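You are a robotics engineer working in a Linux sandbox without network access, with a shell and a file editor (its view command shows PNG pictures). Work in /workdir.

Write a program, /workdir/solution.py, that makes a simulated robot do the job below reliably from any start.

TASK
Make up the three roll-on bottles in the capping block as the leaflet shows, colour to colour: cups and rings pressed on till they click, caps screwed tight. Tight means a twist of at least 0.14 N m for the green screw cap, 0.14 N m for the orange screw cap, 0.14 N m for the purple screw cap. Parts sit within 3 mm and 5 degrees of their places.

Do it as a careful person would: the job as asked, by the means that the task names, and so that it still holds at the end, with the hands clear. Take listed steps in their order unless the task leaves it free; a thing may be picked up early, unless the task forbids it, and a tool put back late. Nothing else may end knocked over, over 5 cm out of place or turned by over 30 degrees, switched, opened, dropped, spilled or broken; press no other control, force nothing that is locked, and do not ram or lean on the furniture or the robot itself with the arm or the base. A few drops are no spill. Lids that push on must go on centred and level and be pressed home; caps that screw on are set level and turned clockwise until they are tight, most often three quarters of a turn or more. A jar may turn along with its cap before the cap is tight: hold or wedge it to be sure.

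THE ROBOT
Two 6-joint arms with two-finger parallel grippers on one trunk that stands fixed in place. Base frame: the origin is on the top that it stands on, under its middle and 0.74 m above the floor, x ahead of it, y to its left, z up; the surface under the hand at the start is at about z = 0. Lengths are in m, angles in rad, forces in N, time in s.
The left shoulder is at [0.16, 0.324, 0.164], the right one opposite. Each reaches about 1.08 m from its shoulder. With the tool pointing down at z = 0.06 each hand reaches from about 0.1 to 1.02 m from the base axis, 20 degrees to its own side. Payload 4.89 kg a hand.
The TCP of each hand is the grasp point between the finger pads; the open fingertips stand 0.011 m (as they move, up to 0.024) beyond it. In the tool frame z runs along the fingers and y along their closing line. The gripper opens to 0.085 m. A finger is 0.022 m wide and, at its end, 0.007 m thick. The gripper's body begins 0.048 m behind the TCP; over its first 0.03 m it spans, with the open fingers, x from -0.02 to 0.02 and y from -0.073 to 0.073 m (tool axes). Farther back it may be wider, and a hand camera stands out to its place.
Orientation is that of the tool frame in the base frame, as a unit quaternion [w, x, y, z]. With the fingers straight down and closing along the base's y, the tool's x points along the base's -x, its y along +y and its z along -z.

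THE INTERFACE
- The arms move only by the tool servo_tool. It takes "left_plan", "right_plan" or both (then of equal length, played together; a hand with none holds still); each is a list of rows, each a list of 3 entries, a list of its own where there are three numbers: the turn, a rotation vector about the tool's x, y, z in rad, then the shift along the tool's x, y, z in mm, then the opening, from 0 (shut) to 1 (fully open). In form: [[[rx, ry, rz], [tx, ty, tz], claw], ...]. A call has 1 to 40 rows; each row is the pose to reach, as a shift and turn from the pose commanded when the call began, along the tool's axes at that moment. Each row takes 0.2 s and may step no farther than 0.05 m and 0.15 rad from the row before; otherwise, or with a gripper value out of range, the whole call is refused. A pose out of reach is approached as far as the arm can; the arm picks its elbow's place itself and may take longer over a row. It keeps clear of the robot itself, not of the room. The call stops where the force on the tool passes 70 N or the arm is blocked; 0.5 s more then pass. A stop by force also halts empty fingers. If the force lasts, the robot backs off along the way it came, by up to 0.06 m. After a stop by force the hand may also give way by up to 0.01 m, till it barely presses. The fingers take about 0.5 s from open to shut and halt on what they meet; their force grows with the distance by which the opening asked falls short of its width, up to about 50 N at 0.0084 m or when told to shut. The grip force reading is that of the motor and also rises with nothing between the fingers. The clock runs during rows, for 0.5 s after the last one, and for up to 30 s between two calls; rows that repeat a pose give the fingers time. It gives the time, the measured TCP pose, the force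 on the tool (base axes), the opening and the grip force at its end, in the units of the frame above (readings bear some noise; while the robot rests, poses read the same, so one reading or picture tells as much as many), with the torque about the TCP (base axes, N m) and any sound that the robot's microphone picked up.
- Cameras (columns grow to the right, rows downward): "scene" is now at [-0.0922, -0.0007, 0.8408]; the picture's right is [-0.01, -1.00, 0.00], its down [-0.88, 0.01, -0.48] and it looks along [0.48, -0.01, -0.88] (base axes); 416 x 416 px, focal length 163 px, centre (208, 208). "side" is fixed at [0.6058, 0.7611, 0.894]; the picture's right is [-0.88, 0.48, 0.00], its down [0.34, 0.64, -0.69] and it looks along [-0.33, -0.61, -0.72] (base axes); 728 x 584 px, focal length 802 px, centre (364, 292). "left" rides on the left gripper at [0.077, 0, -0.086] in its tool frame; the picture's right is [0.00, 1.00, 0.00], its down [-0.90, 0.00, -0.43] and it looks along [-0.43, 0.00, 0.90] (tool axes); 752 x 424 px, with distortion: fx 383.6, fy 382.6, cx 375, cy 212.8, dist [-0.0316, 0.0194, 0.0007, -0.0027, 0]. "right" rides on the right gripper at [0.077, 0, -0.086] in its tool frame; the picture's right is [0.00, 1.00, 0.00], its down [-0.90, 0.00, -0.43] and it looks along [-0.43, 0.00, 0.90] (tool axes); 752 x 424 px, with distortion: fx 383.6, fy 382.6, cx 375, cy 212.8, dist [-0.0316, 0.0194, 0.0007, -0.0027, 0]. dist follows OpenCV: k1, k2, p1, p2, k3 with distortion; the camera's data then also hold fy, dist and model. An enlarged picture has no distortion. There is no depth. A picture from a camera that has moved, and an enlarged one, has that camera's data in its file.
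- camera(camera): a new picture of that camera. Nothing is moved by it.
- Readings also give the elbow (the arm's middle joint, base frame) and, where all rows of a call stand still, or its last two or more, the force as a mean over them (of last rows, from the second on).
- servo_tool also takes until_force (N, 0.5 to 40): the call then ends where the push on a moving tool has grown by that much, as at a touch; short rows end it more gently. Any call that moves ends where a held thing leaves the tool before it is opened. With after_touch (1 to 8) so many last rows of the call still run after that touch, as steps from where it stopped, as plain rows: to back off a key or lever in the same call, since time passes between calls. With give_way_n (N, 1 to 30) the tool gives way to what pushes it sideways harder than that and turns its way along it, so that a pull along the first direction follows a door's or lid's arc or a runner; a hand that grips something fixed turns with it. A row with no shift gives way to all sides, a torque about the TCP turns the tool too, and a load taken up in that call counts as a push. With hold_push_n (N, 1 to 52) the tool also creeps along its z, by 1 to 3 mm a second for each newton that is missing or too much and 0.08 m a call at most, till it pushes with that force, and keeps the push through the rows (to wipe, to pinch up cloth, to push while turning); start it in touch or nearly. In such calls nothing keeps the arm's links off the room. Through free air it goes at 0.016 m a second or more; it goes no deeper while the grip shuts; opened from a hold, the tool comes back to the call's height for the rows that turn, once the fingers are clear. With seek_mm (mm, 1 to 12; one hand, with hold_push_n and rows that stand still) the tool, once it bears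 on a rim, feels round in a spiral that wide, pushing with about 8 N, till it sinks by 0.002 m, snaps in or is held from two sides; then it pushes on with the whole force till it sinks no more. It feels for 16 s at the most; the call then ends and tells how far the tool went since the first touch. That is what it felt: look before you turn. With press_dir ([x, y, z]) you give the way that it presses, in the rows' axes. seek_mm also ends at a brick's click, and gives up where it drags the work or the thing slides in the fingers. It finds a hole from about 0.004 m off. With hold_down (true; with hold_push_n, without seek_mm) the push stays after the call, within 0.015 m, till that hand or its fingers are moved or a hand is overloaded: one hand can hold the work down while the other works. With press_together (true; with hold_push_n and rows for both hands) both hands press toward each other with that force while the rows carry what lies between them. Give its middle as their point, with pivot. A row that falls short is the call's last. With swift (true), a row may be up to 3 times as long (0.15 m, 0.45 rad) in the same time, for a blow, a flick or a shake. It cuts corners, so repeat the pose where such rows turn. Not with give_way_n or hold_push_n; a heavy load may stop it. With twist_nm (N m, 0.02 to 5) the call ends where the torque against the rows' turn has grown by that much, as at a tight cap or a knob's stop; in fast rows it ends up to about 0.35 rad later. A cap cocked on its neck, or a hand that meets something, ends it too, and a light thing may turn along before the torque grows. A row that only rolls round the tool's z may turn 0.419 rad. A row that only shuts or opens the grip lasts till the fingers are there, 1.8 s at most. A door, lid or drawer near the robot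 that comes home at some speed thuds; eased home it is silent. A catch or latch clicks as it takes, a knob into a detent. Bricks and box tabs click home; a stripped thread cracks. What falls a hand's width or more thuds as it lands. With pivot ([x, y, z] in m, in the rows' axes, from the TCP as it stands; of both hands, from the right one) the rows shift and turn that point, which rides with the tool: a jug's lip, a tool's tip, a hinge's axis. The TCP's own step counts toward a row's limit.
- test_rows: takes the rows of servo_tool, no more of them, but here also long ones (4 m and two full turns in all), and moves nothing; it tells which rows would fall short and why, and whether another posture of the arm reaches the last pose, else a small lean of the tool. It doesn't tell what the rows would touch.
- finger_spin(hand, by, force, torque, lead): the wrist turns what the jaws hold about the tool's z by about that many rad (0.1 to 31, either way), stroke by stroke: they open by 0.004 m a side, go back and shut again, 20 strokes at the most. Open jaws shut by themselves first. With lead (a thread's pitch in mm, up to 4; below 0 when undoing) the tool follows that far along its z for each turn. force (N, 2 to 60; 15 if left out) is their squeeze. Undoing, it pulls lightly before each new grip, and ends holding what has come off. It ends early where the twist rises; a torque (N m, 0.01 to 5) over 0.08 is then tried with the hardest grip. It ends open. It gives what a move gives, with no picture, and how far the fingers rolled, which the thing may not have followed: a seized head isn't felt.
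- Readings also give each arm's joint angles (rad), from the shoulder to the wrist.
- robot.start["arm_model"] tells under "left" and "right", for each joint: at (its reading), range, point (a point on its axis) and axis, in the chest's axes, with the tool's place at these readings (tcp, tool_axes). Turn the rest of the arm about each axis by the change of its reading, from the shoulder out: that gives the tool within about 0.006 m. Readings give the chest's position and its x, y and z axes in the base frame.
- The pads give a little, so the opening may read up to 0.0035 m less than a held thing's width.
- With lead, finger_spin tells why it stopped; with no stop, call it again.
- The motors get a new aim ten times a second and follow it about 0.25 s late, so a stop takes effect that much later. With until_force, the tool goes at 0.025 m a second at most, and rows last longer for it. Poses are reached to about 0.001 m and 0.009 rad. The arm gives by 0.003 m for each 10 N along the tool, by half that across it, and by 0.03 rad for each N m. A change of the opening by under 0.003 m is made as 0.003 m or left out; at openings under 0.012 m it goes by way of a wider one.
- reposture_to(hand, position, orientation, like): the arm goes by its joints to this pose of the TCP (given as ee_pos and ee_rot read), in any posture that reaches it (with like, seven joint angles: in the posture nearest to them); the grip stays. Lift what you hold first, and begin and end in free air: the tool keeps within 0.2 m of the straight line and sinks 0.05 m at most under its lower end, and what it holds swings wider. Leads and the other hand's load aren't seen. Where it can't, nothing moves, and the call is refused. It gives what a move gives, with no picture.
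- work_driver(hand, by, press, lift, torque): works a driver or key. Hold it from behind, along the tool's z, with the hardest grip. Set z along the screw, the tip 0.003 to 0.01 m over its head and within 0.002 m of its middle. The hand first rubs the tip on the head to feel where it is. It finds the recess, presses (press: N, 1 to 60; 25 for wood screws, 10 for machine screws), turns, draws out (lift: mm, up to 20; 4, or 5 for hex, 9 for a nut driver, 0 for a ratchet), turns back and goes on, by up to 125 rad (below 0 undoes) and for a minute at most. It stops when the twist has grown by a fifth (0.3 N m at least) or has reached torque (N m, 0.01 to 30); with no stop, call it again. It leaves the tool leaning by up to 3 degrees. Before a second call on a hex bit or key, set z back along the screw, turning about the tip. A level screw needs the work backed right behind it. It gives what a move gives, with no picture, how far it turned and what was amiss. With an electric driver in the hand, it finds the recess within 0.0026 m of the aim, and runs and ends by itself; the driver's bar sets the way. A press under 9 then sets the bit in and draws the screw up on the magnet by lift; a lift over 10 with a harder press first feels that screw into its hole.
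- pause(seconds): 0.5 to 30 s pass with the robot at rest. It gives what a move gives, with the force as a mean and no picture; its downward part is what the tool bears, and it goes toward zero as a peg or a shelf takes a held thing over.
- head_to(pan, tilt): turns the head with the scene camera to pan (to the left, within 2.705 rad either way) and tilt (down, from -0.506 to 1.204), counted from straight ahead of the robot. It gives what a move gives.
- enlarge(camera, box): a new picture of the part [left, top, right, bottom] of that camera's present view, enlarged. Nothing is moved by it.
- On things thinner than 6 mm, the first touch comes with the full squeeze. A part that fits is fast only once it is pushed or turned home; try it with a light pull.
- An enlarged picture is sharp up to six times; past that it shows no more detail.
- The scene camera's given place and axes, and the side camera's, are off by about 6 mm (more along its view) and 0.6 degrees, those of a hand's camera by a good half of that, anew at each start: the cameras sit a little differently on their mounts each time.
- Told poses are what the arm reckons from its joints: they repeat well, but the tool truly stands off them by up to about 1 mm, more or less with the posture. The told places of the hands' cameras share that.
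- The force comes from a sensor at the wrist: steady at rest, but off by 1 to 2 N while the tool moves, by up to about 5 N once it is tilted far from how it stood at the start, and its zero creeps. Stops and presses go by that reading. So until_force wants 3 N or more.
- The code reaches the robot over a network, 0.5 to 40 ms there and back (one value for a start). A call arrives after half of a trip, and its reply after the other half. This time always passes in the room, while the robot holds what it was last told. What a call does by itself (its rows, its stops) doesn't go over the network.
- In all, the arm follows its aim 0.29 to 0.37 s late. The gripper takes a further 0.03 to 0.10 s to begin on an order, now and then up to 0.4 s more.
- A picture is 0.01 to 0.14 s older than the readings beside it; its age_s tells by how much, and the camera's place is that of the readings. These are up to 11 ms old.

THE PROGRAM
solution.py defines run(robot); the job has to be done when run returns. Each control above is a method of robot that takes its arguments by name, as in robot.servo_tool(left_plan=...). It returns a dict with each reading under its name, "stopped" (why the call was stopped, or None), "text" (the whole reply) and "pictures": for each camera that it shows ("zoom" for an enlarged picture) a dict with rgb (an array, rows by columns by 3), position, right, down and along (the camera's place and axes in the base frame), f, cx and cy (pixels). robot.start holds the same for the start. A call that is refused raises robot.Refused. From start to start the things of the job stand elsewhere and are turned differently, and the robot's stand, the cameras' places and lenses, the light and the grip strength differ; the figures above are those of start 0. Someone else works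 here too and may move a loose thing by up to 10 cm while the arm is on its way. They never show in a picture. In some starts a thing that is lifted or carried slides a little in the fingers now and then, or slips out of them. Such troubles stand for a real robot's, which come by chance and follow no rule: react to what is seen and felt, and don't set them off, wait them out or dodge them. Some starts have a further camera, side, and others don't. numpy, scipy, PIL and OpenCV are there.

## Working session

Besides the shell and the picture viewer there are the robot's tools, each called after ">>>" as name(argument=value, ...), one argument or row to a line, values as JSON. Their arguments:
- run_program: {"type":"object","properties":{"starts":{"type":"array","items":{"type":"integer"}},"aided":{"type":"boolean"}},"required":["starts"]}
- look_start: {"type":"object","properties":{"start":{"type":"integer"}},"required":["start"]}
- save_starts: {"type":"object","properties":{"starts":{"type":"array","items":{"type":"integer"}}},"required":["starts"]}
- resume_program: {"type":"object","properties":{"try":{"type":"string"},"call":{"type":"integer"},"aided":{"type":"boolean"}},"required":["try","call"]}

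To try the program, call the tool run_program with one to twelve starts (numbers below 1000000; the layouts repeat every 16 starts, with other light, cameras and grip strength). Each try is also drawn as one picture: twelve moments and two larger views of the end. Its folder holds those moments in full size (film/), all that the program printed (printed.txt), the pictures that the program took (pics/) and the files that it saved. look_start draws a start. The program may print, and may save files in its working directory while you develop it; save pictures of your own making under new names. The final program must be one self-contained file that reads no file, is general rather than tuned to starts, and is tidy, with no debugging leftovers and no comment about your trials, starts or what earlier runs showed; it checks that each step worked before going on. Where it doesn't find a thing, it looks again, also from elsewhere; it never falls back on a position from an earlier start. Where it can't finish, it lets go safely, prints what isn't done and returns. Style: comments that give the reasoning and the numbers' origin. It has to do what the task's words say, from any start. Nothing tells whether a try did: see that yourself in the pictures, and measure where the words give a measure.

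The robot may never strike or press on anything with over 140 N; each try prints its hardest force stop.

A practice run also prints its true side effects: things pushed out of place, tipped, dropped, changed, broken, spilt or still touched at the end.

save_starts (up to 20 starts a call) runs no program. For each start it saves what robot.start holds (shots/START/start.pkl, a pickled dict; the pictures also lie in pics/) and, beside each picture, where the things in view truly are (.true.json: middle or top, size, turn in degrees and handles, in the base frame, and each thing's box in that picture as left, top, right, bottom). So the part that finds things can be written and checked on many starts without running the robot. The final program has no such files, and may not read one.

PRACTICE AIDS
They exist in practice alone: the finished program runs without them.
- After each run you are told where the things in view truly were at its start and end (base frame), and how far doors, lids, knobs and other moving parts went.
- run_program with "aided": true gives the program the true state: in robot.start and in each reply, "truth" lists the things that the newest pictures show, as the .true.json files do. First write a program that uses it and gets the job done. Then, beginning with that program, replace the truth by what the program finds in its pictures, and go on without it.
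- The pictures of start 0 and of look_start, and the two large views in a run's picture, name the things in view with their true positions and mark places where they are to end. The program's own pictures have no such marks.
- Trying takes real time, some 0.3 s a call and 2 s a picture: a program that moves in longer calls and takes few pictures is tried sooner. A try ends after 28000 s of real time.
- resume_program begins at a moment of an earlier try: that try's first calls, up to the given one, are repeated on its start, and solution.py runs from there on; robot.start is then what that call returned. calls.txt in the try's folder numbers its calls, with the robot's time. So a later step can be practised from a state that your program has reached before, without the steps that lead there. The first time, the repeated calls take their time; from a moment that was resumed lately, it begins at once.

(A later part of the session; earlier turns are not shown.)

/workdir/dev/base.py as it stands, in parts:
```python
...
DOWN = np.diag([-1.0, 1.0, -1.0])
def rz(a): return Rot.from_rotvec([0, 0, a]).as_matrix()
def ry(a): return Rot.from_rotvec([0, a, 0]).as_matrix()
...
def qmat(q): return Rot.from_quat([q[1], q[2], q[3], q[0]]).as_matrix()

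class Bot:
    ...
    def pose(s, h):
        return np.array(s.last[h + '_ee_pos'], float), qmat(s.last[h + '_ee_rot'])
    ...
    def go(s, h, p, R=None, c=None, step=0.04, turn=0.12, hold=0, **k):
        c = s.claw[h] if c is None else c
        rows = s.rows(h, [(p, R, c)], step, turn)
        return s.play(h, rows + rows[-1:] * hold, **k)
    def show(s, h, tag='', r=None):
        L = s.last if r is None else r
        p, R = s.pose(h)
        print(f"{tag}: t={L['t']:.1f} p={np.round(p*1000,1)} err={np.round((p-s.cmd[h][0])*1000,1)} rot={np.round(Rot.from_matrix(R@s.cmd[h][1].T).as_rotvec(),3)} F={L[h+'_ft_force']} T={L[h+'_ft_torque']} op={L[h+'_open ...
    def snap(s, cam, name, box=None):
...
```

```bash
cd /workdir/runs/003_start0; ls . pics film; head -c 3500 printed.txt; cat calls.txt | head -20
```

```text
.:
ball.pkl
ball.png
ballz.pkl
ballz.png
block.pkl
block.png
block2.pkl
block2.png
block2z.pkl
block2z.png
bottle.pkl
bottle.png
bottlez.pkl
bottlez.png
calls.txt
cup.pkl
cup.png
cupz.pkl
cupz.png
film
film.png
leaf.pkl
leaf.png
leaf2.pkl
leaf2.png
lmat.pkl
lmat.png
pics
printed.txt
ring.pkl
ring.png
ringz.pkl
ringz.png
rmat.pkl
rmat.png
scene.pkl
scene.png
side.pkl
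side.png
solution.py

film:
00_0s.png
01_0s.png
02_6s.png
03_6s.png
04_12s.png
05_12s.png
06_18s.png
07_18s.png
08_19s.png
09_19s.png
10_19s.png
11_19s.png

pics:
000_left.json
000_left.png
000_right.json
000_right.png
000_scene.json
000_scene.png
000_side.json
000_side.png
002_right.json
002_right.png
003_zoom.json
003_zoom.png
005_right.json
005_right.png
008_right.json
008_right.png
010_right.json
010_right.png
011_zoom.json
011_zoom.png
013_right.json
013_right.png
016_left.json
016_left.png
018_right.json
018_right.png
019_zoom.json
019_zoom.png
021_left.json
021_left.png
022_zoom.json
022_zoom.png
024_left.json
024_left.png
025_zoom.json
025_zoom.png
029_left.json
029_left.png
030_zoom.json
030_zoom.png
031_scene.json
031_scene.png
032_side.json
032_side.png
['Refused', 'start']
t: 1.8
left_ee_pos: [0.456, 0.6383, 0.2918]
left_ee_rot: [0.0, 0.001, 1.0, 0.0]
left_ft_force: [-0.2, 0.0, -0.2]
left_ft_torque: [0.01, -0.02, -0.01]
left_opening: 0.0851
left_grasp_force: 0.0
left_joint angles: [-0.805, -0.134, 0.0, 1.836, 1.703, 1.571, -0.806]
left_elbow: [0.0261, 0.374, 0.585]
right_ee_pos: [0.36, 0.0397, 0.3001]
right_ee_rot: [0.248, -0.002, 0.969, 0.003]
right_ft_force: [0.7, 0.9, -0.8]
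right_ft_torque: [-0.11, 0.06, -0.07]
right_opening: 0.0851
right_grasp_force: 0.1
right_joint angles: [0.915, 0.009, 0.0, 1.843, 2.178, 1.958, 0.846]
right_elbow: [0.057, -0.413, 0.5892]
right joints allow a turn about the tool's z of: [2.094, -3.84]
chest position: [0.0, -0.0001, 0.164]
chest axes: [[1.0, -0.0001, 0.0], [0.0001, 1.0, 0.0], [0.0, 0.0, 1.0]]
head pan, tilt: [-0.012, 1.073]
{'stopped': <class 'NoneType'>, 'text': <class 'str'>, 't': <class 'float'>, 'left_ee_pos': <class 'list'>, 'left_ee_rot': <class 'list'>, 'left_ft_force': <class 'list'>, 'left_ft_torque': <class 'list'>, 'left_opening': <class 'float'>, 'left_grasp_force': <class 'float'>, 'left_joint angles': <class 'list'>, 'left_elbow': <class 'list'>, 'right_ee_pos': <class 'list'>, 'right_ee_rot': <class 'list'>, 'right_ft_force': <class 'list'>, 'right_ft_torque': <class 'list'>, 'right_opening': <class 'float'>, 'right_grasp_force': <class 'float'>, 'right_joint angles': <class 'list'>, 'right_elbow': <class 'list'>, "right joints allow a turn about the tool's z of": <class 'list'>, 'chest position': <class 'list'>, 'chest axes': <class 'list'>, 'head pan, tilt': <class 'list'>, 'truth': <class 'list'>, 'pictures': <class 'dict'>}
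[]
a: t=1.8 p=[360.   39.7 300.1] err=[ 0.  -0.3  0.1] rot=[ 0.005 -0.001  0.005] F=[0.7, 0.9, -0.8] T=[-0.11, 0.06, -0.07] op=0.0851 g=0.1 stop=None dt=1.5
0.6663193702697754
0.97 times; it has an f, cx and cy of its own
{'position': array([0.2508, 0.0391, 0.339 ]), 'right': array([-0.0018,  1.    ,  0.004 ]), 'down': array([ 0.5854, -0.0022,  0.8107]), 'along': array([ 0.8107,  0.0038, -0.5854]), 'f': 373.5, 'cx': 374.5, 'cy': 211.3, 'age_s': 0.104, 'rgb': (421, 752, 3)}
['stopped', 'text', '0.97 times; it has an f, cx and cy of its own', 'truth', 'pictures']
block: t=5.8 p=[360.  -50.  159.9] err=[ 0.  -0.  -0.1] rot=[ 0.004 -0.004  0.004] F=[0.4, 0.6, 0.2] T=[-0.1, 0.07, -0.01] op=0.0851 g=0.2 stop=None dt=1.9
block: t=6.8 p=[299.7 -49.7 159.8] err=[-0.3  0.3 -0.2] rot=[ 0.004 -0.008  0.004] F=[0.5, 0.4, 0.1] T=[-0.04, 0.07, -0.03] op=0.0851 g=0.0 stop=None dt=0.8
mat: t=9.2 p=[ 329.7 -329.5  200.3] err=[-0.3  0.5  0.3] rot=[ 0.006 -0.002  0.004] F=[0.2, 0.6, 0.1] T=[-0.1, 0.05, -0.03] op=0.0851 g=0.0 stop=None dt=1.5
mat: t=12.1 p=[299.6 250.5 249.3] err=[-0.4  0.5 -0.7] rot=[ 0.004 -0.002 -0.002] F=[0.5, -1.3, -0.2] T=[0.17, 0.07, -0.01] op=0.0851 g=0.1 stop=None dt=2.0
t: 12.1
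left_ee_pos: [0.2996, 0.2505, 0.2493]
left_ee_rot: [0.001, 0.001, 1.0, 0.002]
left_ft_force: [0.5, -1.3, -0.2]
left_ft_torque: [0.17, 0.07, -0.01]
left_opening: 0.0851
left_grasp_force: 0.1
left_joint angles: [0.145, -0.571, 0.0, 2.218, 1.649, 1.574, 0.145]
left_elbow: [-0.1682, 0.446, 0.5219]
right_ee_pos: [0.3299, -0.3295, 0.2004]
right_ee_rot: [0.0, -0.002, 1.0, 0.001]
right_ft_force: [0.0, 1.0, 0.0]
right_ft_torque: [-0.14, 0.03, -0.03]
right_opening: 0.0851
right_grasp_force: 0.0
right_joint angles: [-0.168, -0.581, 0.0, 2.349, 1.768, 1.569, -0.171]
right_elbow: [-0.169, -0.374, 0.5191]
left joints allow a turn about the to1 1.8 s servo_tool
2 1.8 s camera
3 1.9 s enlarge
4 3.3 s servo_tool
5 3.3 s camera
6 5.8 s servo_tool
7 5.8 s camera
8 6.8 s servo_tool
9 6.8 s camera
10 6.9 s enlarge
11 9.2 s servo_tool
12 9.2 s camera
13 12.1 s servo_tool
14 12.1 s camera
15 13.6 s servo_tool
16 13.6 s camera
17 13.6 s enlarge
18 15.1 s servo_tool
19 15.1 s camera
20 15.2 s enlarge
```

View /workdir/runs/003_start0/film.png

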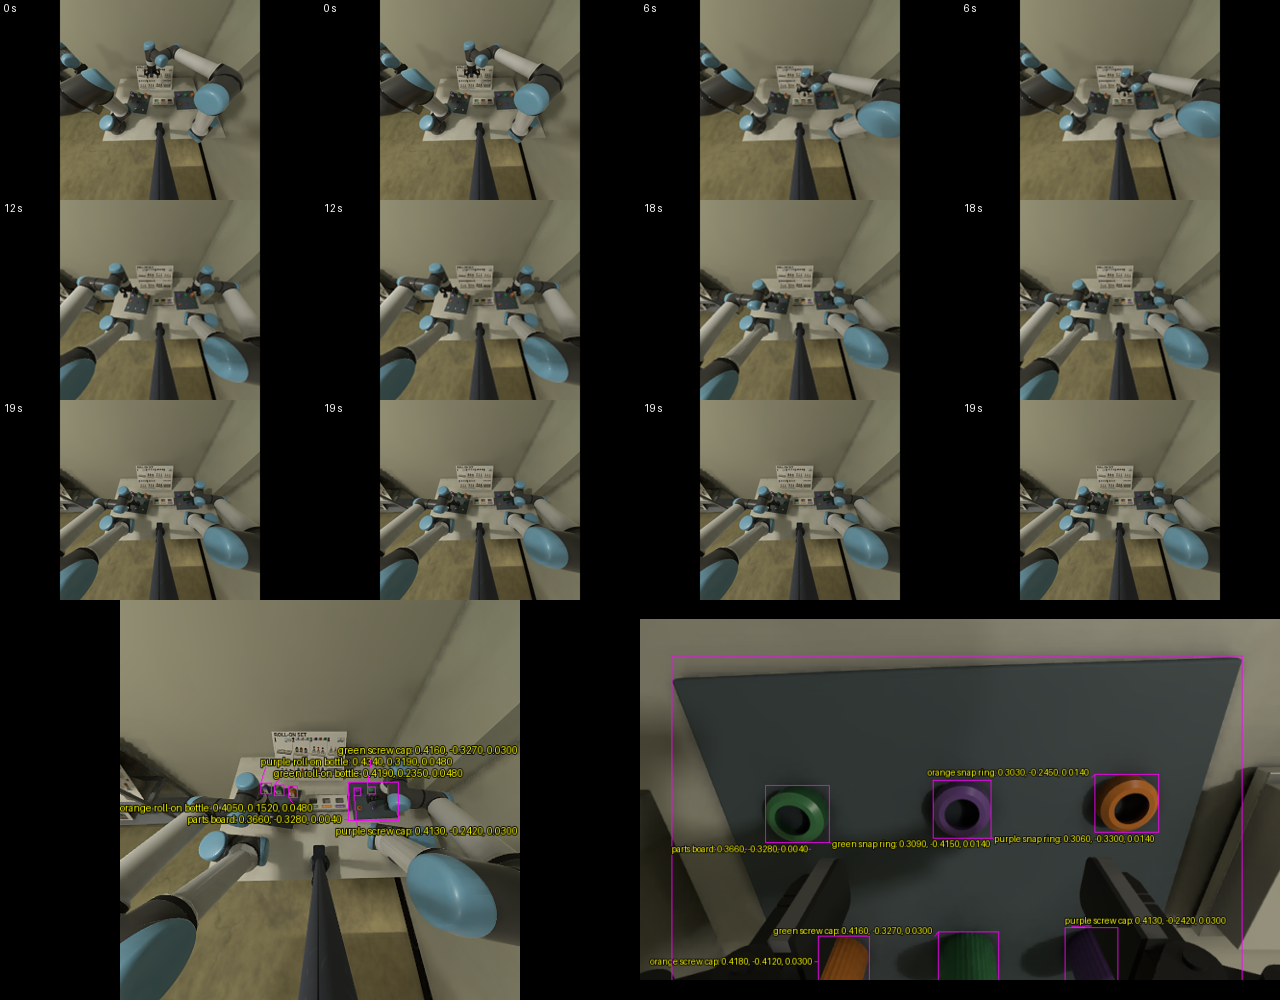

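```bash
cd /workdir; cat > dev/mont.py <<'EOF'
import sys, cv2, numpy as np
def mont(files, out, cols=2, w=752, rot=False, gain=1.0, label=True):
    ims=[]
    for f in files:
        im=cv2.imread(f) if isinstance(f,str) else f
        if rot: im=im[::-1,::-1]
        im=cv2.resize(im,(w,int(im.shape[0]*w/im.shape[1])),interpolation=cv2.INTER_AREA if w<im.shape[1] else cv2.INTER_CUBIC)
        im=np.clip(im*gain,0,255).astype(np.uint8).copy()
        if label and isinstance(f,str): cv2.putText(im,f.split('/')[-1][:-4],(3,14),0,0.5,(0,255,255),1)
        ims.append(im)
    h=max(i.shape[0] for i in ims)
    ims=[np.pad(i,((0,h-i.shape[0]),(0,0),(0,0))) for i in ims]
    while len(ims)%cols: ims.append(np.zeros_like(ims[0]))
    cv2.imwrite(out,np.vstack([np.hstack(ims[r:r+cols]) for r in range(0,len(ims),cols)]))
if __name__=='__main__':
    a=sys.argv[1:]
    mont(a[4:],a[0],int(a[1]),int(a[2]),rot='r' in a[3],gain=1.4 if 'g' in a[3] else 1)
EOF
cd runs/003_start0; python3 ../../dev/mont.py ../../view/a.png 1 1400 r leaf.png leaf2.png;  python3 ../../dev/mont.py ../../view/b.png 2 752 g block.png block2.png lmat.png rmat.png ringz.png cupz.png bottlez.png ballz.png
```

```text
(no output)
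```

View /workdir/view/a.png

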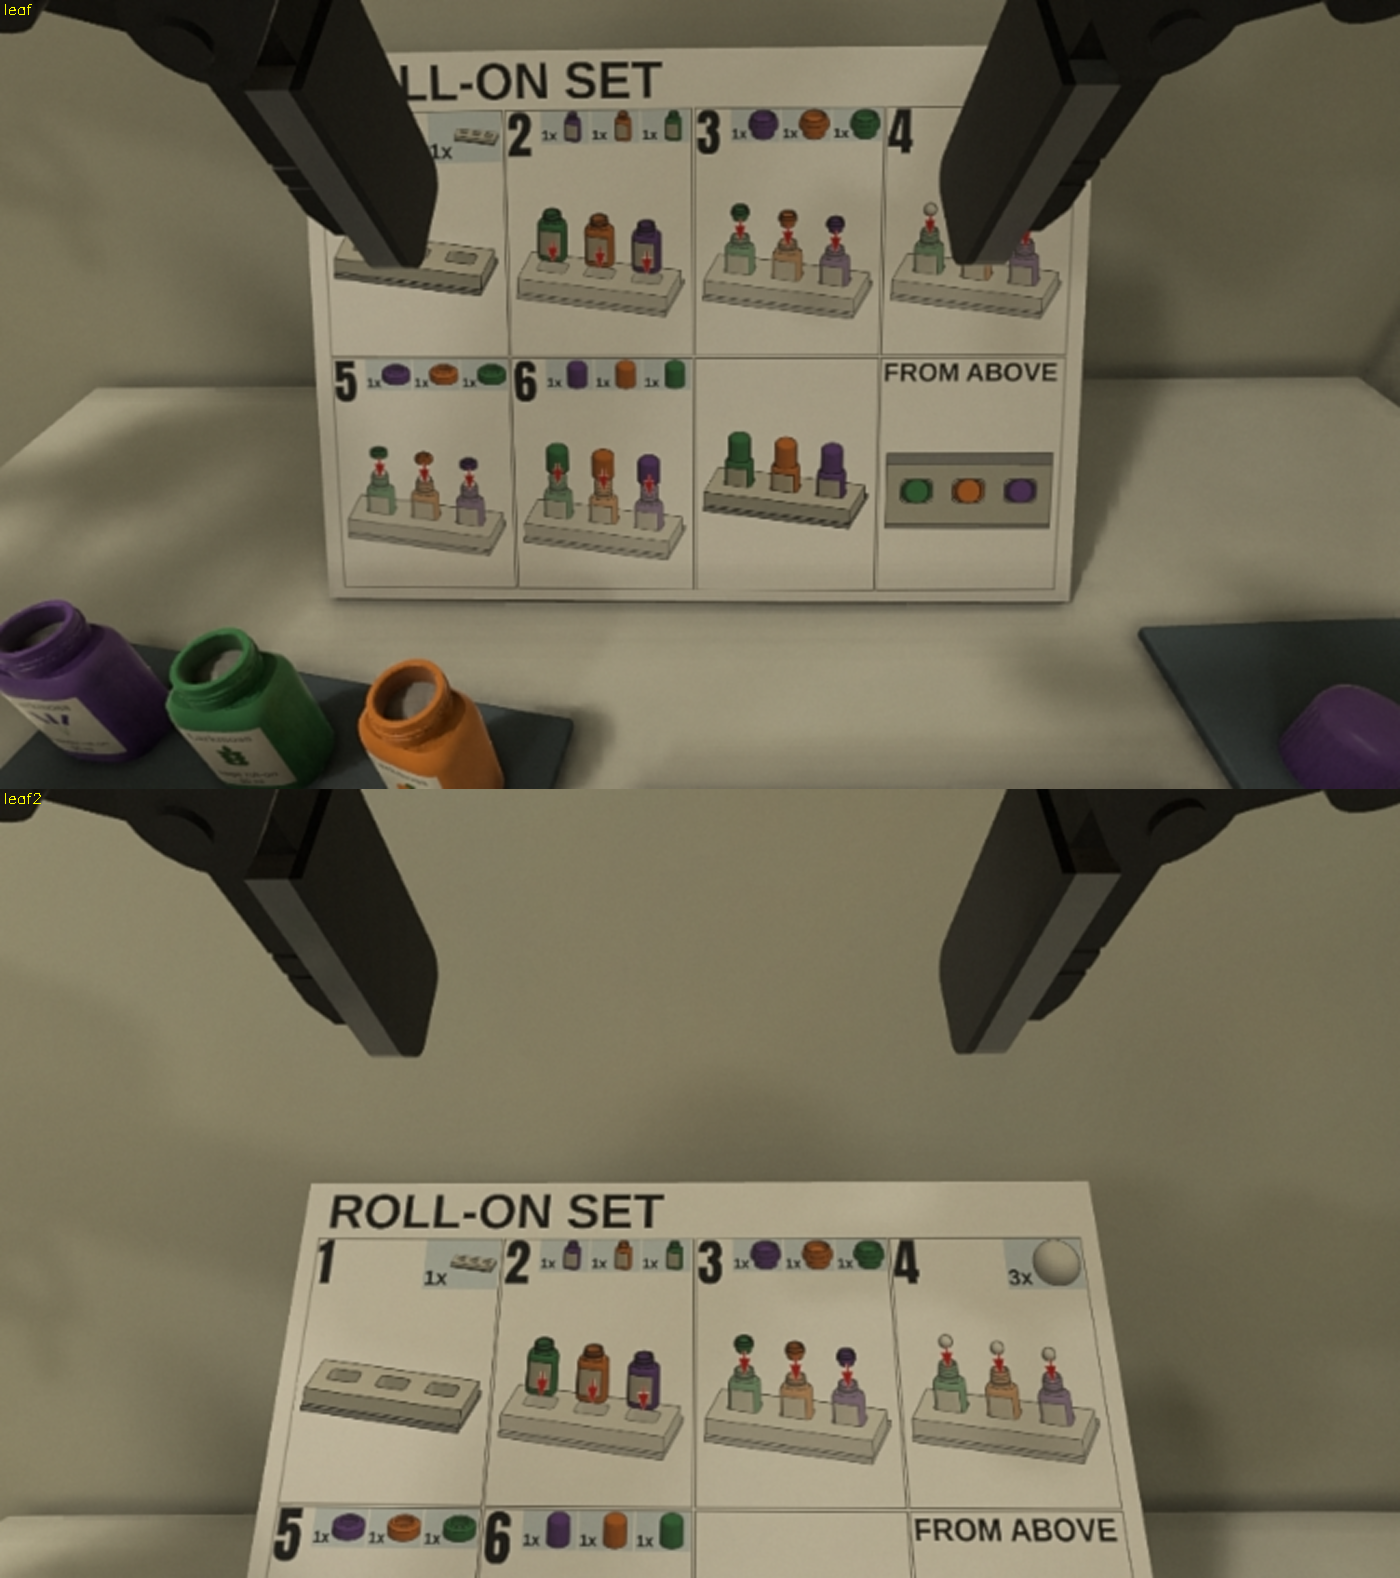

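View /workdir/view/b.png

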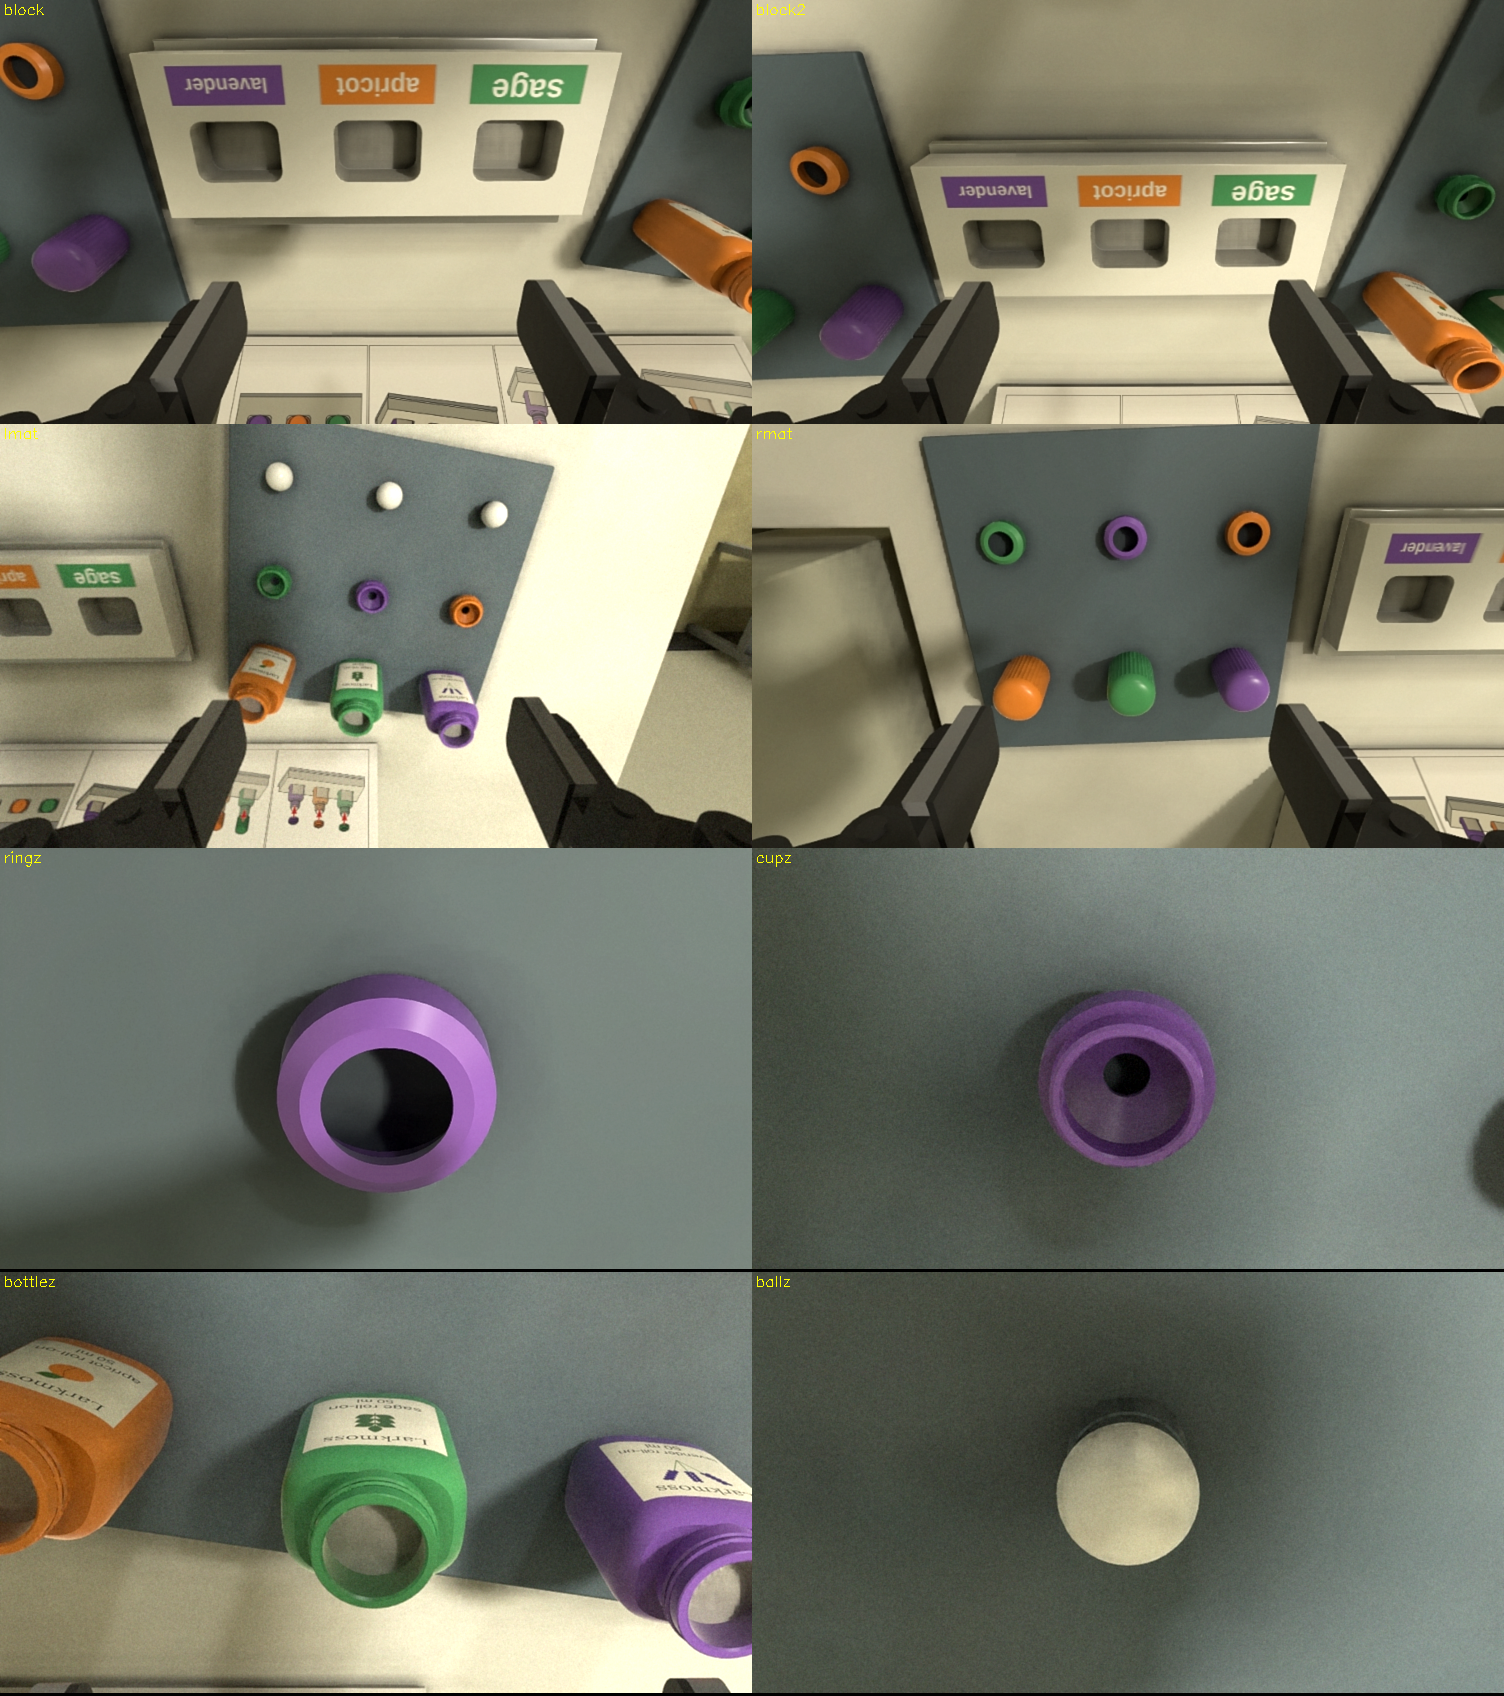

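```bash
cd /workdir; cat >> dev/base.py <<'EOF'
    def zoom(s, cam, name, X, half=0.03):
        c = s.r.start['pictures'][cam]
        pos = c['position']; Rc = np.array([c['right'], c['down'], c['along']])
        if cam in ('left', 'right'):
            p0 = np.array(s.r.start[cam + '_ee_pos']); R0 = qmat(s.r.start[cam + '_ee_rot']); p, R = s.pose(cam)
            pos = p + R @ R0.T @ (pos - p0); Rc = Rc @ R0 @ R.T
        q = Rc @ (np.array(X) - pos); u = c['cx'] + c['f'] * q[0] / q[2]; v = c['cy'] + c['f'] * q[1] / q[2]
        H, W = c['rgb'].shape[:2]; w = max(half * c['f'] / q[2], H / 12)
        return s.snap(cam, name, [max(0, u - w), max(0, v - w), min(W, u + w), min(H, v + w)])
    def truth(s, name):
        return [t for t in s.last['truth'] if t['name'] == name]
EOF
cat > dev/e2.py <<'EOF'
def run(robot):
    b = Bot(robot)
    T = {t['name']: t for t in robot.start['truth']}
    b.go('right', [0.22, -0.12, 0.2], DOWN)
    b.go('right', [0.22, -0.12, 0.04], DOWN)
    for op in (85, 60, 46, 36, 29, 20, 10, 0):
        b.go('right', [0.22, -0.12, 0.032], DOWN, op / 85, hold=3)
        b.show('right', f'free {op}')
        b.snap('right', f'fing{op}')
        r = b.go('right', [0.22, -0.12, 0.0], DOWN, step=0.001, until_force=4)
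        b.show('right', f'touch {op}')
        if op == 85: print(r['text'][:300], '...', r['text'][-300:])
    b.go('right', [0.22, -0.12, 0.2], DOWN, 1)
    R = rz(np.pi / 2) @ ry(-1.0) @ DOWN
    b.go('right', [0.35, -0.13, 0.2], R); b.show('right', 'tilt'); print(b.last['right_joint angles'], b.last['right_elbow'])
    b.go('right', [0.35, -0.13, 0.14], R); b.show('right', 'tilt')
    b.snap('right', 'view')
    b.snap('side', 'side')
    b.go('left', [0.336, 0.25, 0.2], DOWN, 0.6)
    for name, z in (('purple ball cup', 0.039), ('green roll-on bottle', 0.075)):
        c = T[name]['centre']; nm = name.split()[-1]
        RR = DOWN if nm == 'cup' else rz(np.radians(T[name]['yaw'] + 90)) @ DOWN
        b.go('left', [c[0], c[1], 0.15], RR, 0.6 if nm == 'cup' else 0.75)
        b.go('left', [c[0], c[1], z], RR, step=0.02); b.show('left', 'at')
        b.snap('left', nm + '_at')
        b.go('left', [c[0], c[1], z], RR, 0.026 / 0.085 if nm == 'cup' else 0.041 / 0.085, hold=3); b.show('left', 'grip')
        b.go('left', [c[0], c[1], 0.2], RR); b.show('left', 'lift')
        b.snap('left', nm + '_held')
        b.zoom('left', nm + '_heldz', b.pose('left')[0] - [0, 0, 0.02], 0.025 if nm == 'cup' else 0.05)
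        b.go('left', [0.35, 0.025, 0.2], DOWN)
        b.go('left', [0.35, 0.025, 0.16], rz(-np.pi / 2) @ DOWN); b.show('left', 'show')
        b.zoom('right', nm + '_side', [0.35, 0.025, 0.14], 0.025 if nm == 'cup' else 0.06)
        print(b.snap('right', nm + '_sidew')['truth'])
        b.go('left', [0.35, 0.025, 0.2], DOWN)
        b.go('left', [c[0], c[1], 0.2], RR)
        b.go('left', [c[0], c[1], z + 0.001], RR)
        b.go('left', [c[0], c[1], z + 0.001], RR, 0.75, hold=2)
        b.go('left', [c[0], c[1], 0.2], RR)
EOF
cat dev/base.py dev/e2.py > solution.py
```

```text
(no output)
```

>>> run_program(
  starts=[0],
  aided=true,
)

```text
start 0: the program ran to its end; ended at 92 s after 64 calls; force stops 0; side effects: none; picture: runs/004_start0/film.png
truly, at the start (base frame, m): green roll-on bottle middle [0.419, 0.235, 0.048], turned -92.0 degrees; roller ball middle [0.266, 0.348, 0.022], turned 170.0 degrees; orange roll-on bottle middle [0.405, 0.152, 0.048], turned -111.0 degrees; roller ball middle [0.252, 0.264, 0.022], turned 170.0 degrees; purple roll-on bottle middle [0.434, 0.319, 0.048], turned -96.0 degrees; roller ball middle [0.237, 0.181, 0.022], turned 170.0 degrees; green ball cup middle [0.321, 0.166, 0.018], turned -100.0 degrees; green snap ring middle [0.309, -0.415, 0.014], turned -88.0 degrees; green screw cap middle [0.416, -0.327, 0.03], turned -88.0 degrees; orange ball cup middle [0.35, 0.334, 0.018], turned -100.0 degrees; orange snap ring middle [0.303, -0.245, 0.014], turned -88.0 degrees; orange screw cap middle [0.418, -0.412, 0.03], turned -88.0 degrees; purple ball cup middle [0.336, 0.25, 0.018], turned -100.0 degrees; purple snap ring middle [0.306, -0.33, 0.014], turned -88.0 degrees; purple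 screw cap middle [0.413, -0.242, 0.03], turned -88.0 degrees; leaflet middle [0.607, 0.042, 0.133], turned -91.0 degrees
truly, at the end (base frame, m): green roll-on bottle middle [0.419, 0.236, 0.048], turned -92.0 degrees; roller ball middle [0.266, 0.348, 0.022], turned 170.0 degrees; orange roll-on bottle middle [0.405, 0.152, 0.048], turned -111.0 degrees; roller ball middle [0.252, 0.264, 0.022], turned 170.0 degrees; purple roll-on bottle middle [0.434, 0.319, 0.048], turned -96.0 degrees; roller ball middle [0.237, 0.181, 0.022], turned 170.0 degrees; green ball cup middle [0.321, 0.166, 0.018], turned -100.0 degrees; green screw cap middle [0.416, -0.327, 0.03], turned -88.0 degrees; orange ball cup middle [0.35, 0.334, 0.018], turned -100.0 degrees; orange snap ring middle [0.303, -0.245, 0.014], turned -88.0 degrees; orange screw cap middle [0.418, -0.412, 0.03], turned -88.0 degrees; purple ball cup middle [0.335, 0.25, 0.018], turned -100.0 degrees; purple snap ring middle [0.306, -0.33, 0.014], turned -88.0 degrees; purple screw cap middle [0.413, -0.242, 0.03], turned -88.0 degrees; capping block middle [0.345, -0.05, 0.018], turned -90.0 degrees; parts board middle [0.336, 0.25, 0.007], turned -100.0 degrees
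2 p=[350.2  25.1 159.1] err=[ 0.2  0.1 -0.9] rot=[0.001 0.001 0.001] F=[1.0, -1.0, -1.3] T=[0.15, 0.15, 0.01] op=0.0448 g=17.2 stop=None dt=4.6
[{'name': 'green roll-on bottle', 'centre': [0.35, 0.025, 0.132], 'size': [0.046, 0.033, 0.08], 'yaw': -180.0, 'tilt': 0, 'foot_top_z': [0.092, 0.172]}, {'name': 'roller ball', 'centre': [0.266, 0.348, 0.022], 'size': [0.02, 0.02, 0.02], 'yaw': 170.0, 'tilt': 0, 'foot_top_z': [0.012, 0.032]}, {'name': 'orange roll-on bottle', 'centre': [0.405, 0.152, 0.048], 'size': [0.046, 0.033, 0.08], 'yaw': -111.0, 'tilt': 0, 'foot_top_z': [0.008, 0.088]}, {'name': 'roller ball', 'centre': [0.252, 0.264, 0.022], 'size': [0.02, 0.02, 0.02], 'yaw': 170.0, 'tilt': 0, 'foot_top_z': [0.012, 0.032]}, {'name': 'purple roll-on bottle', 'centre': [0.434, 0.319, 0.048], 'size': [0.046, 0.033, 0.08], 'yaw': -96.0, 'tilt': 0, 'foot_top_z': [0.008, 0.088]}, {'name': 'roller ball', 'centre': [0.237, 0.181, 0.022], 'size': [0.02, 0.02, 0.02], 'yaw': 170.0, 'tilt': 0, 'foot_top_z': [0.012, 0.032]}, {'name': 'green ball cup', 'centre': [0.321, 0.166, 0.018], 'size': [0.029, 0.029, 0.02], 'yaw': -100.0, 'tilt': 0, 'foot_top_z': [0.008, 0.028]}, {'name': 'green screw cap', 'centre': [0.416, -0.327, 0.03], 'size': [0.036, 0.036, 0.044], 'yaw': -88.0, 'tilt': 0, 'foot_top_z': [0.008, 0.052]}, {'name': 'orange ball cup', 'centre': [0.35, 0.334, 0.018], 'size': [0.029, 0.029, 0.02], 'yaw': -100.0, 'tilt': 0, 'foot_top_z': [0.008, 0.028]}, {'name': 'orange snap ring', 'centre': [0.303, -0.245, 0.014], 'size': [0.029, 0.029, 0.011], 'yaw': -88.0, 'tilt': 0, 'foot_top_z': [0.008, 0.019]}, {'name': 'orange screw cap', 'centre': [0.418, -0.412, 0.03], 'size': [0.036, 0.036, 0.044], 'yaw': -88.0, 'tilt': 0, 'foot_top_z': [0.008, 0.052]}, {'name': 'purple ball cup', 'centre':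 [0.335, 0.25, 0.018], 'size': [0.029, 0.029, 0.02], 'yaw': -100.0, 'tilt': 0, 'foot_top_z': [0.008, 0.028]}, {'name': 'purple snap ring', 'centre': [0.306, -0.33, 0.014], 'size': [0.029, 0.029, 0.011], 'yaw': -88.0, 'tilt': 0, 'foot_top_z': [0.008, 0.019]}, {'name': 'purple screw cap', 'centre': [0.413, -0.242, 0.03], 'size': [0.036, 0.036, 0.044], 'yaw': -88.0, 'tilt': 0, 'foot_top_z': [0.008, 0.052]}, {'name': 'capping block', 'centre': [0.345, -0.05, 0.018], 'size': [0.248, 0.116, 0.036], 'yaw': -90.0, 'tilt': 0, 'foot_top_z': [0.0, 0.036]}, {'name': 'parts board', 'centre': [0.366, -0.328, 0.004], 'size': [0.256, 0.256, 0.008], 'yaw': -88.0, 'tilt': 0, 'foot_top_z': [0.0, 0.008]}]
```

```bash
cd /workdir/runs/004_start0; grep -v "^\[{" printed.txt | cut -c1-260; python3 ../../dev/mont.py ../../view/a.png 2 752 g cup_side.png bottle_side.png cup_held.png cup_heldz.png bottle_held.png bottle_sidew.png fing29.png fing0.png
```

```text
free 85: t=5.2 p=[ 219.6 -119.6   31.8] err=[-0.4  0.4 -0.2] rot=[ 0.    -0.004  0.004] F=[0.3, 0.5, 0.3] T=[-0.06, 0.04, -0.02] op=0.0851 g=0.0 stop=None dt=1.0
touch 85: t=10.4 p=[ 220.3 -120.    11.2] err=[0. 0. 0.] rot=[0. 0. 0.] F=[0.2, 0.7, 1.0] T=[-0.06, 0.01, -0.02] op=0.0851 g=0.2 stop=stopped in row 23 (right hand): the force on the tool changed by as much as was asked; the commanded pose now lies on the row'
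t: 10.4
left_ee_pos: [0.456, 0.6386, 0.2917]
left_ee_rot: [0.0, 0.001, 1.0, 0.0]
left_ft_force: [-0.2, 0.0, 0.1]
left_ft_torque: [0.0, -0.02, 0.01]
left_opening: 0.0851
left_grasp_force: 0.1
left_joint angles: [-0.805, -0.133, 0.0, 1.836, 1.703, 1.571, -0.806]
left_elbow: [0.0261, 0.374, 0.585]
righ ... 65]
chest position: [0.0, -0.0001, 0.164]
chest axes: [[1.0, 0.0, 0.0], [0.0, 1.0, 0.0], [0.0, 0.0, 1.0]]
head pan, tilt: [-0.012, 1.073]
stopped in row 23 (right hand): the force on the tool changed by as much as was asked; the commanded pose now lies on the row's line, as far along as the tool got
free 60: t=11.9 p=[ 219.7 -120.    31.9] err=[-0.3  0.  -0.1] rot=[ 0.    -0.002 -0.006] F=[0.1, 0.4, 0.0] T=[-0.05, 0.01, -0.02] op=0.0599 g=0.2 stop=None dt=1.2
touch 60: t=15.4 p=[ 220.  -120.1   19.2] err=[0. 0. 0.] rot=[0. 0. 0.] F=[0.4, 0.3, 0.7] T=[-0.03, 0.03, -0.02] op=0.0599 g=0.1 stop=stopped in row 15 (right hand): the force on the tool changed by as much as was asked; the commanded pose now lies on the row'
free 46: t=16.8 p=[ 219.8 -119.8   31.7] err=[-0.2  0.2 -0.3] rot=[0.    0.006 0.002] F=[0.0, 0.2, -0.6] T=[-0.04, 0.01, -0.03] op=0.0459 g=0.1 stop=None dt=1.1
touch 46: t=19.8 p=[ 219.8 -120.    21.9] err=[0. 0. 0.] rot=[0. 0. 0.] F=[0.2, 0.0, 0.5] T=[0.0, 0.02, 0.0] op=0.0459 g=0.0 stop=stopped in row 12 (right hand): the force on the tool changed by as much as was asked; the commanded pose now lies on the row's li
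free 36: t=21.2 p=[ 220.  -120.1   32.4] err=[ 0.  -0.1  0.4] rot=[ 0.    -0.002  0.002] F=[0.7, 0.2, -0.4] T=[-0.03, 0.12, -0.02] op=0.0359 g=0.0 stop=None dt=1.1
touch 36: t=24.0 p=[ 219.8 -120.1   23.2] err=[0. 0. 0.] rot=[0. 0. 0.] F=[0.2, 0.4, 0.6] T=[-0.02, 0.02, 0.01] op=0.0359 g=0.1 stop=stopped in row 11 (right hand): the force on the tool changed by as much as was asked; the commanded pose now lies on the row's
free 29: t=25.5 p=[ 219.8 -120.    32.2] err=[-0.2  0.   0.2] rot=[ 0.    -0.002  0.002] F=[0.3, 0.2, -0.2] T=[-0.02, 0.06, -0.02] op=0.0292 g=0.0 stop=None dt=1.2
touch 29: t=28.2 p=[ 219.9 -120.1   23.7] err=[0. 0. 0.] rot=[0. 0. 0.] F=[0.4, 0.7, 1.0] T=[-0.07, 0.03, -0.02] op=0.0292 g=0.5 stop=stopped in row 11 (right hand): the force on the tool changed by as much as was asked; the commanded pose now lies on the row'
free 20: t=29.6 p=[ 220.1 -119.9   32.4] err=[0.1 0.1 0.4] rot=[ 0.    -0.002  0.002] F=[0.2, 0.1, -0.4] T=[-0.01, 0.04, -0.01] op=0.02 g=0.0 stop=None dt=1.0
touch 20: t=32.2 p=[ 219.9 -120.    24.3] err=[0. 0. 0.] rot=[0. 0. 0.] F=[0.2, 0.1, 0.8] T=[0.0, 0.05, -0.01] op=0.02 g=0.0 stop=stopped in row 10 (right hand): the force on the tool changed by as much as was asked; the commanded pose now lies on the row's li
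free 10: t=33.6 p=[ 220.2 -119.8   32. ] err=[0.2 0.2 0. ] rot=[ 0.    -0.002 -0.006] F=[0.5, 0.5, -0.1] T=[-0.07, 0.08, 0.0] op=0.01 g=0.1 stop=None dt=0.6
touch 10: t=36.1 p=[ 219.9 -120.1   24.6] err=[0. 0. 0.] rot=[0. 0. 0.] F=[0.6, 0.4, 0.7] T=[-0.05, 0.06, 0.0] op=0.01 g=0.1 stop=stopped in row 10 (right hand): the force on the tool changed by as much as was asked; the commanded pose now lies on the row's li
free 0: t=37.5 p=[ 220.9 -119.    31.9] err=[ 0.9  1.  -0.1] rot=[0.    0.006 0.002] F=[-0.2, 0.3, -0.1] T=[-0.03, -0.01, -0.02] op=0.0 g=38.4 stop=None dt=0.8
touch 0: t=40.1 p=[ 220.8 -119.1   24.4] err=[0. 0. 0.] rot=[0. 0. 0.] F=[0.2, 0.4, 0.1] T=[-0.04, 0.01, -0.02] op=0.0 g=38.3 stop=stopped in row 10 (right hand): the force on the tool changed by as much as was asked; the commanded pose now lies on the row's l
tilt: t=45.6 p=[ 350.  -130.6  200.3] err=[ 0.  -0.6  0.3] rot=[ 0.    -0.003 -0.006] F=[1.5, 1.6, -0.7] T=[-0.01, 0.17, 0.22] op=0.0851 g=0.0 stop=None dt=2.1
[-0.171, -0.398, 0.0, 2.505, 1.857, 0.593, -1.871] [-0.101, -0.3852, 0.556]
tilt: t=46.6 p=[ 348.9 -130.3  140.2] err=[-1.1 -0.3  0.2] rot=[-0.001 -0.001  0.002] F=[1.5, 1.8, -0.5] T=[-0.06, 0.18, 0.25] op=0.0851 g=0.0 stop=None dt=0.6
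at: t=52.6 p=[336.4 250.3  39.1] err=[0.4 0.3 0.1] rot=[ 0.     0.    -0.002] F=[0.2, -1.2, -0.2] T=[0.16, 0.02, 0.01] op=0.0511 g=0.1 stop=None dt=1.4
grip: t=54.3 p=[336.3 250.3  39.1] err=[0.3 0.3 0.1] rot=[ 0.     0.    -0.002] F=[0.1, -1.1, -0.5] T=[0.16, 0.01, 0.02] op=0.0285 g=18.3 stop=None dt=2.1
lift: t=56.0 p=[335.6 250.1 199.7] err=[-0.4  0.1 -0.3] rot=[ 0.     0.    -0.002] F=[-0.4, -1.1, 0.1] T=[0.15, -0.07, -0.02] op=0.0285 g=19.3 stop=None dt=2.7
show: t=61.4 p=[350.1  25.4 159.5] err=[ 0.1  0.4 -0.5] rot=[ 0.001 -0.004 -0.   ] F=[0.4, -0.4, 0.1] T=[0.06, 0.06, 0.02] op=0.0285 g=18.6 stop=None dt=5.2
at: t=73.8 p=[419.3 235.2  74.6] err=[ 0.3  0.2 -0.4] rot=[0.004 0.004 0.003] F=[0.1, -1.5, 0.7] T=[0.21, 0.01, 0.01] op=0.0636 g=0.0 stop=None dt=1.2
grip: t=75.4 p=[419.3 235.3  75.2] err=[0.3 0.3 0.2] rot=[0.004 0.002 0.003] F=[0.9, -0.6, 2.1] T=[0.11, 0.06, -0.01] op=0.0448 g=17.7 stop=None dt=3.2
lift: t=76.9 p=[418.3 235.3 200.3] err=[-0.7  0.3  0.3] rot=[0.004 0.004 0.003] F=[0.8, 0.2, -1.5] T=[-0.03, 0.11, -0.02] op=0.0448 g=17.1 stop=None dt=2.2
show: t=82.2 p=[350.2  25.1 159.1] err=[ 0.2  0.1 -0.9] rot=[0.001 0.001 0.001] F=[1.0, -1.0, -1.3] T=[0.15, 0.15, 0.01] op=0.0448 g=17.2 stop=None dt=4.6
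```

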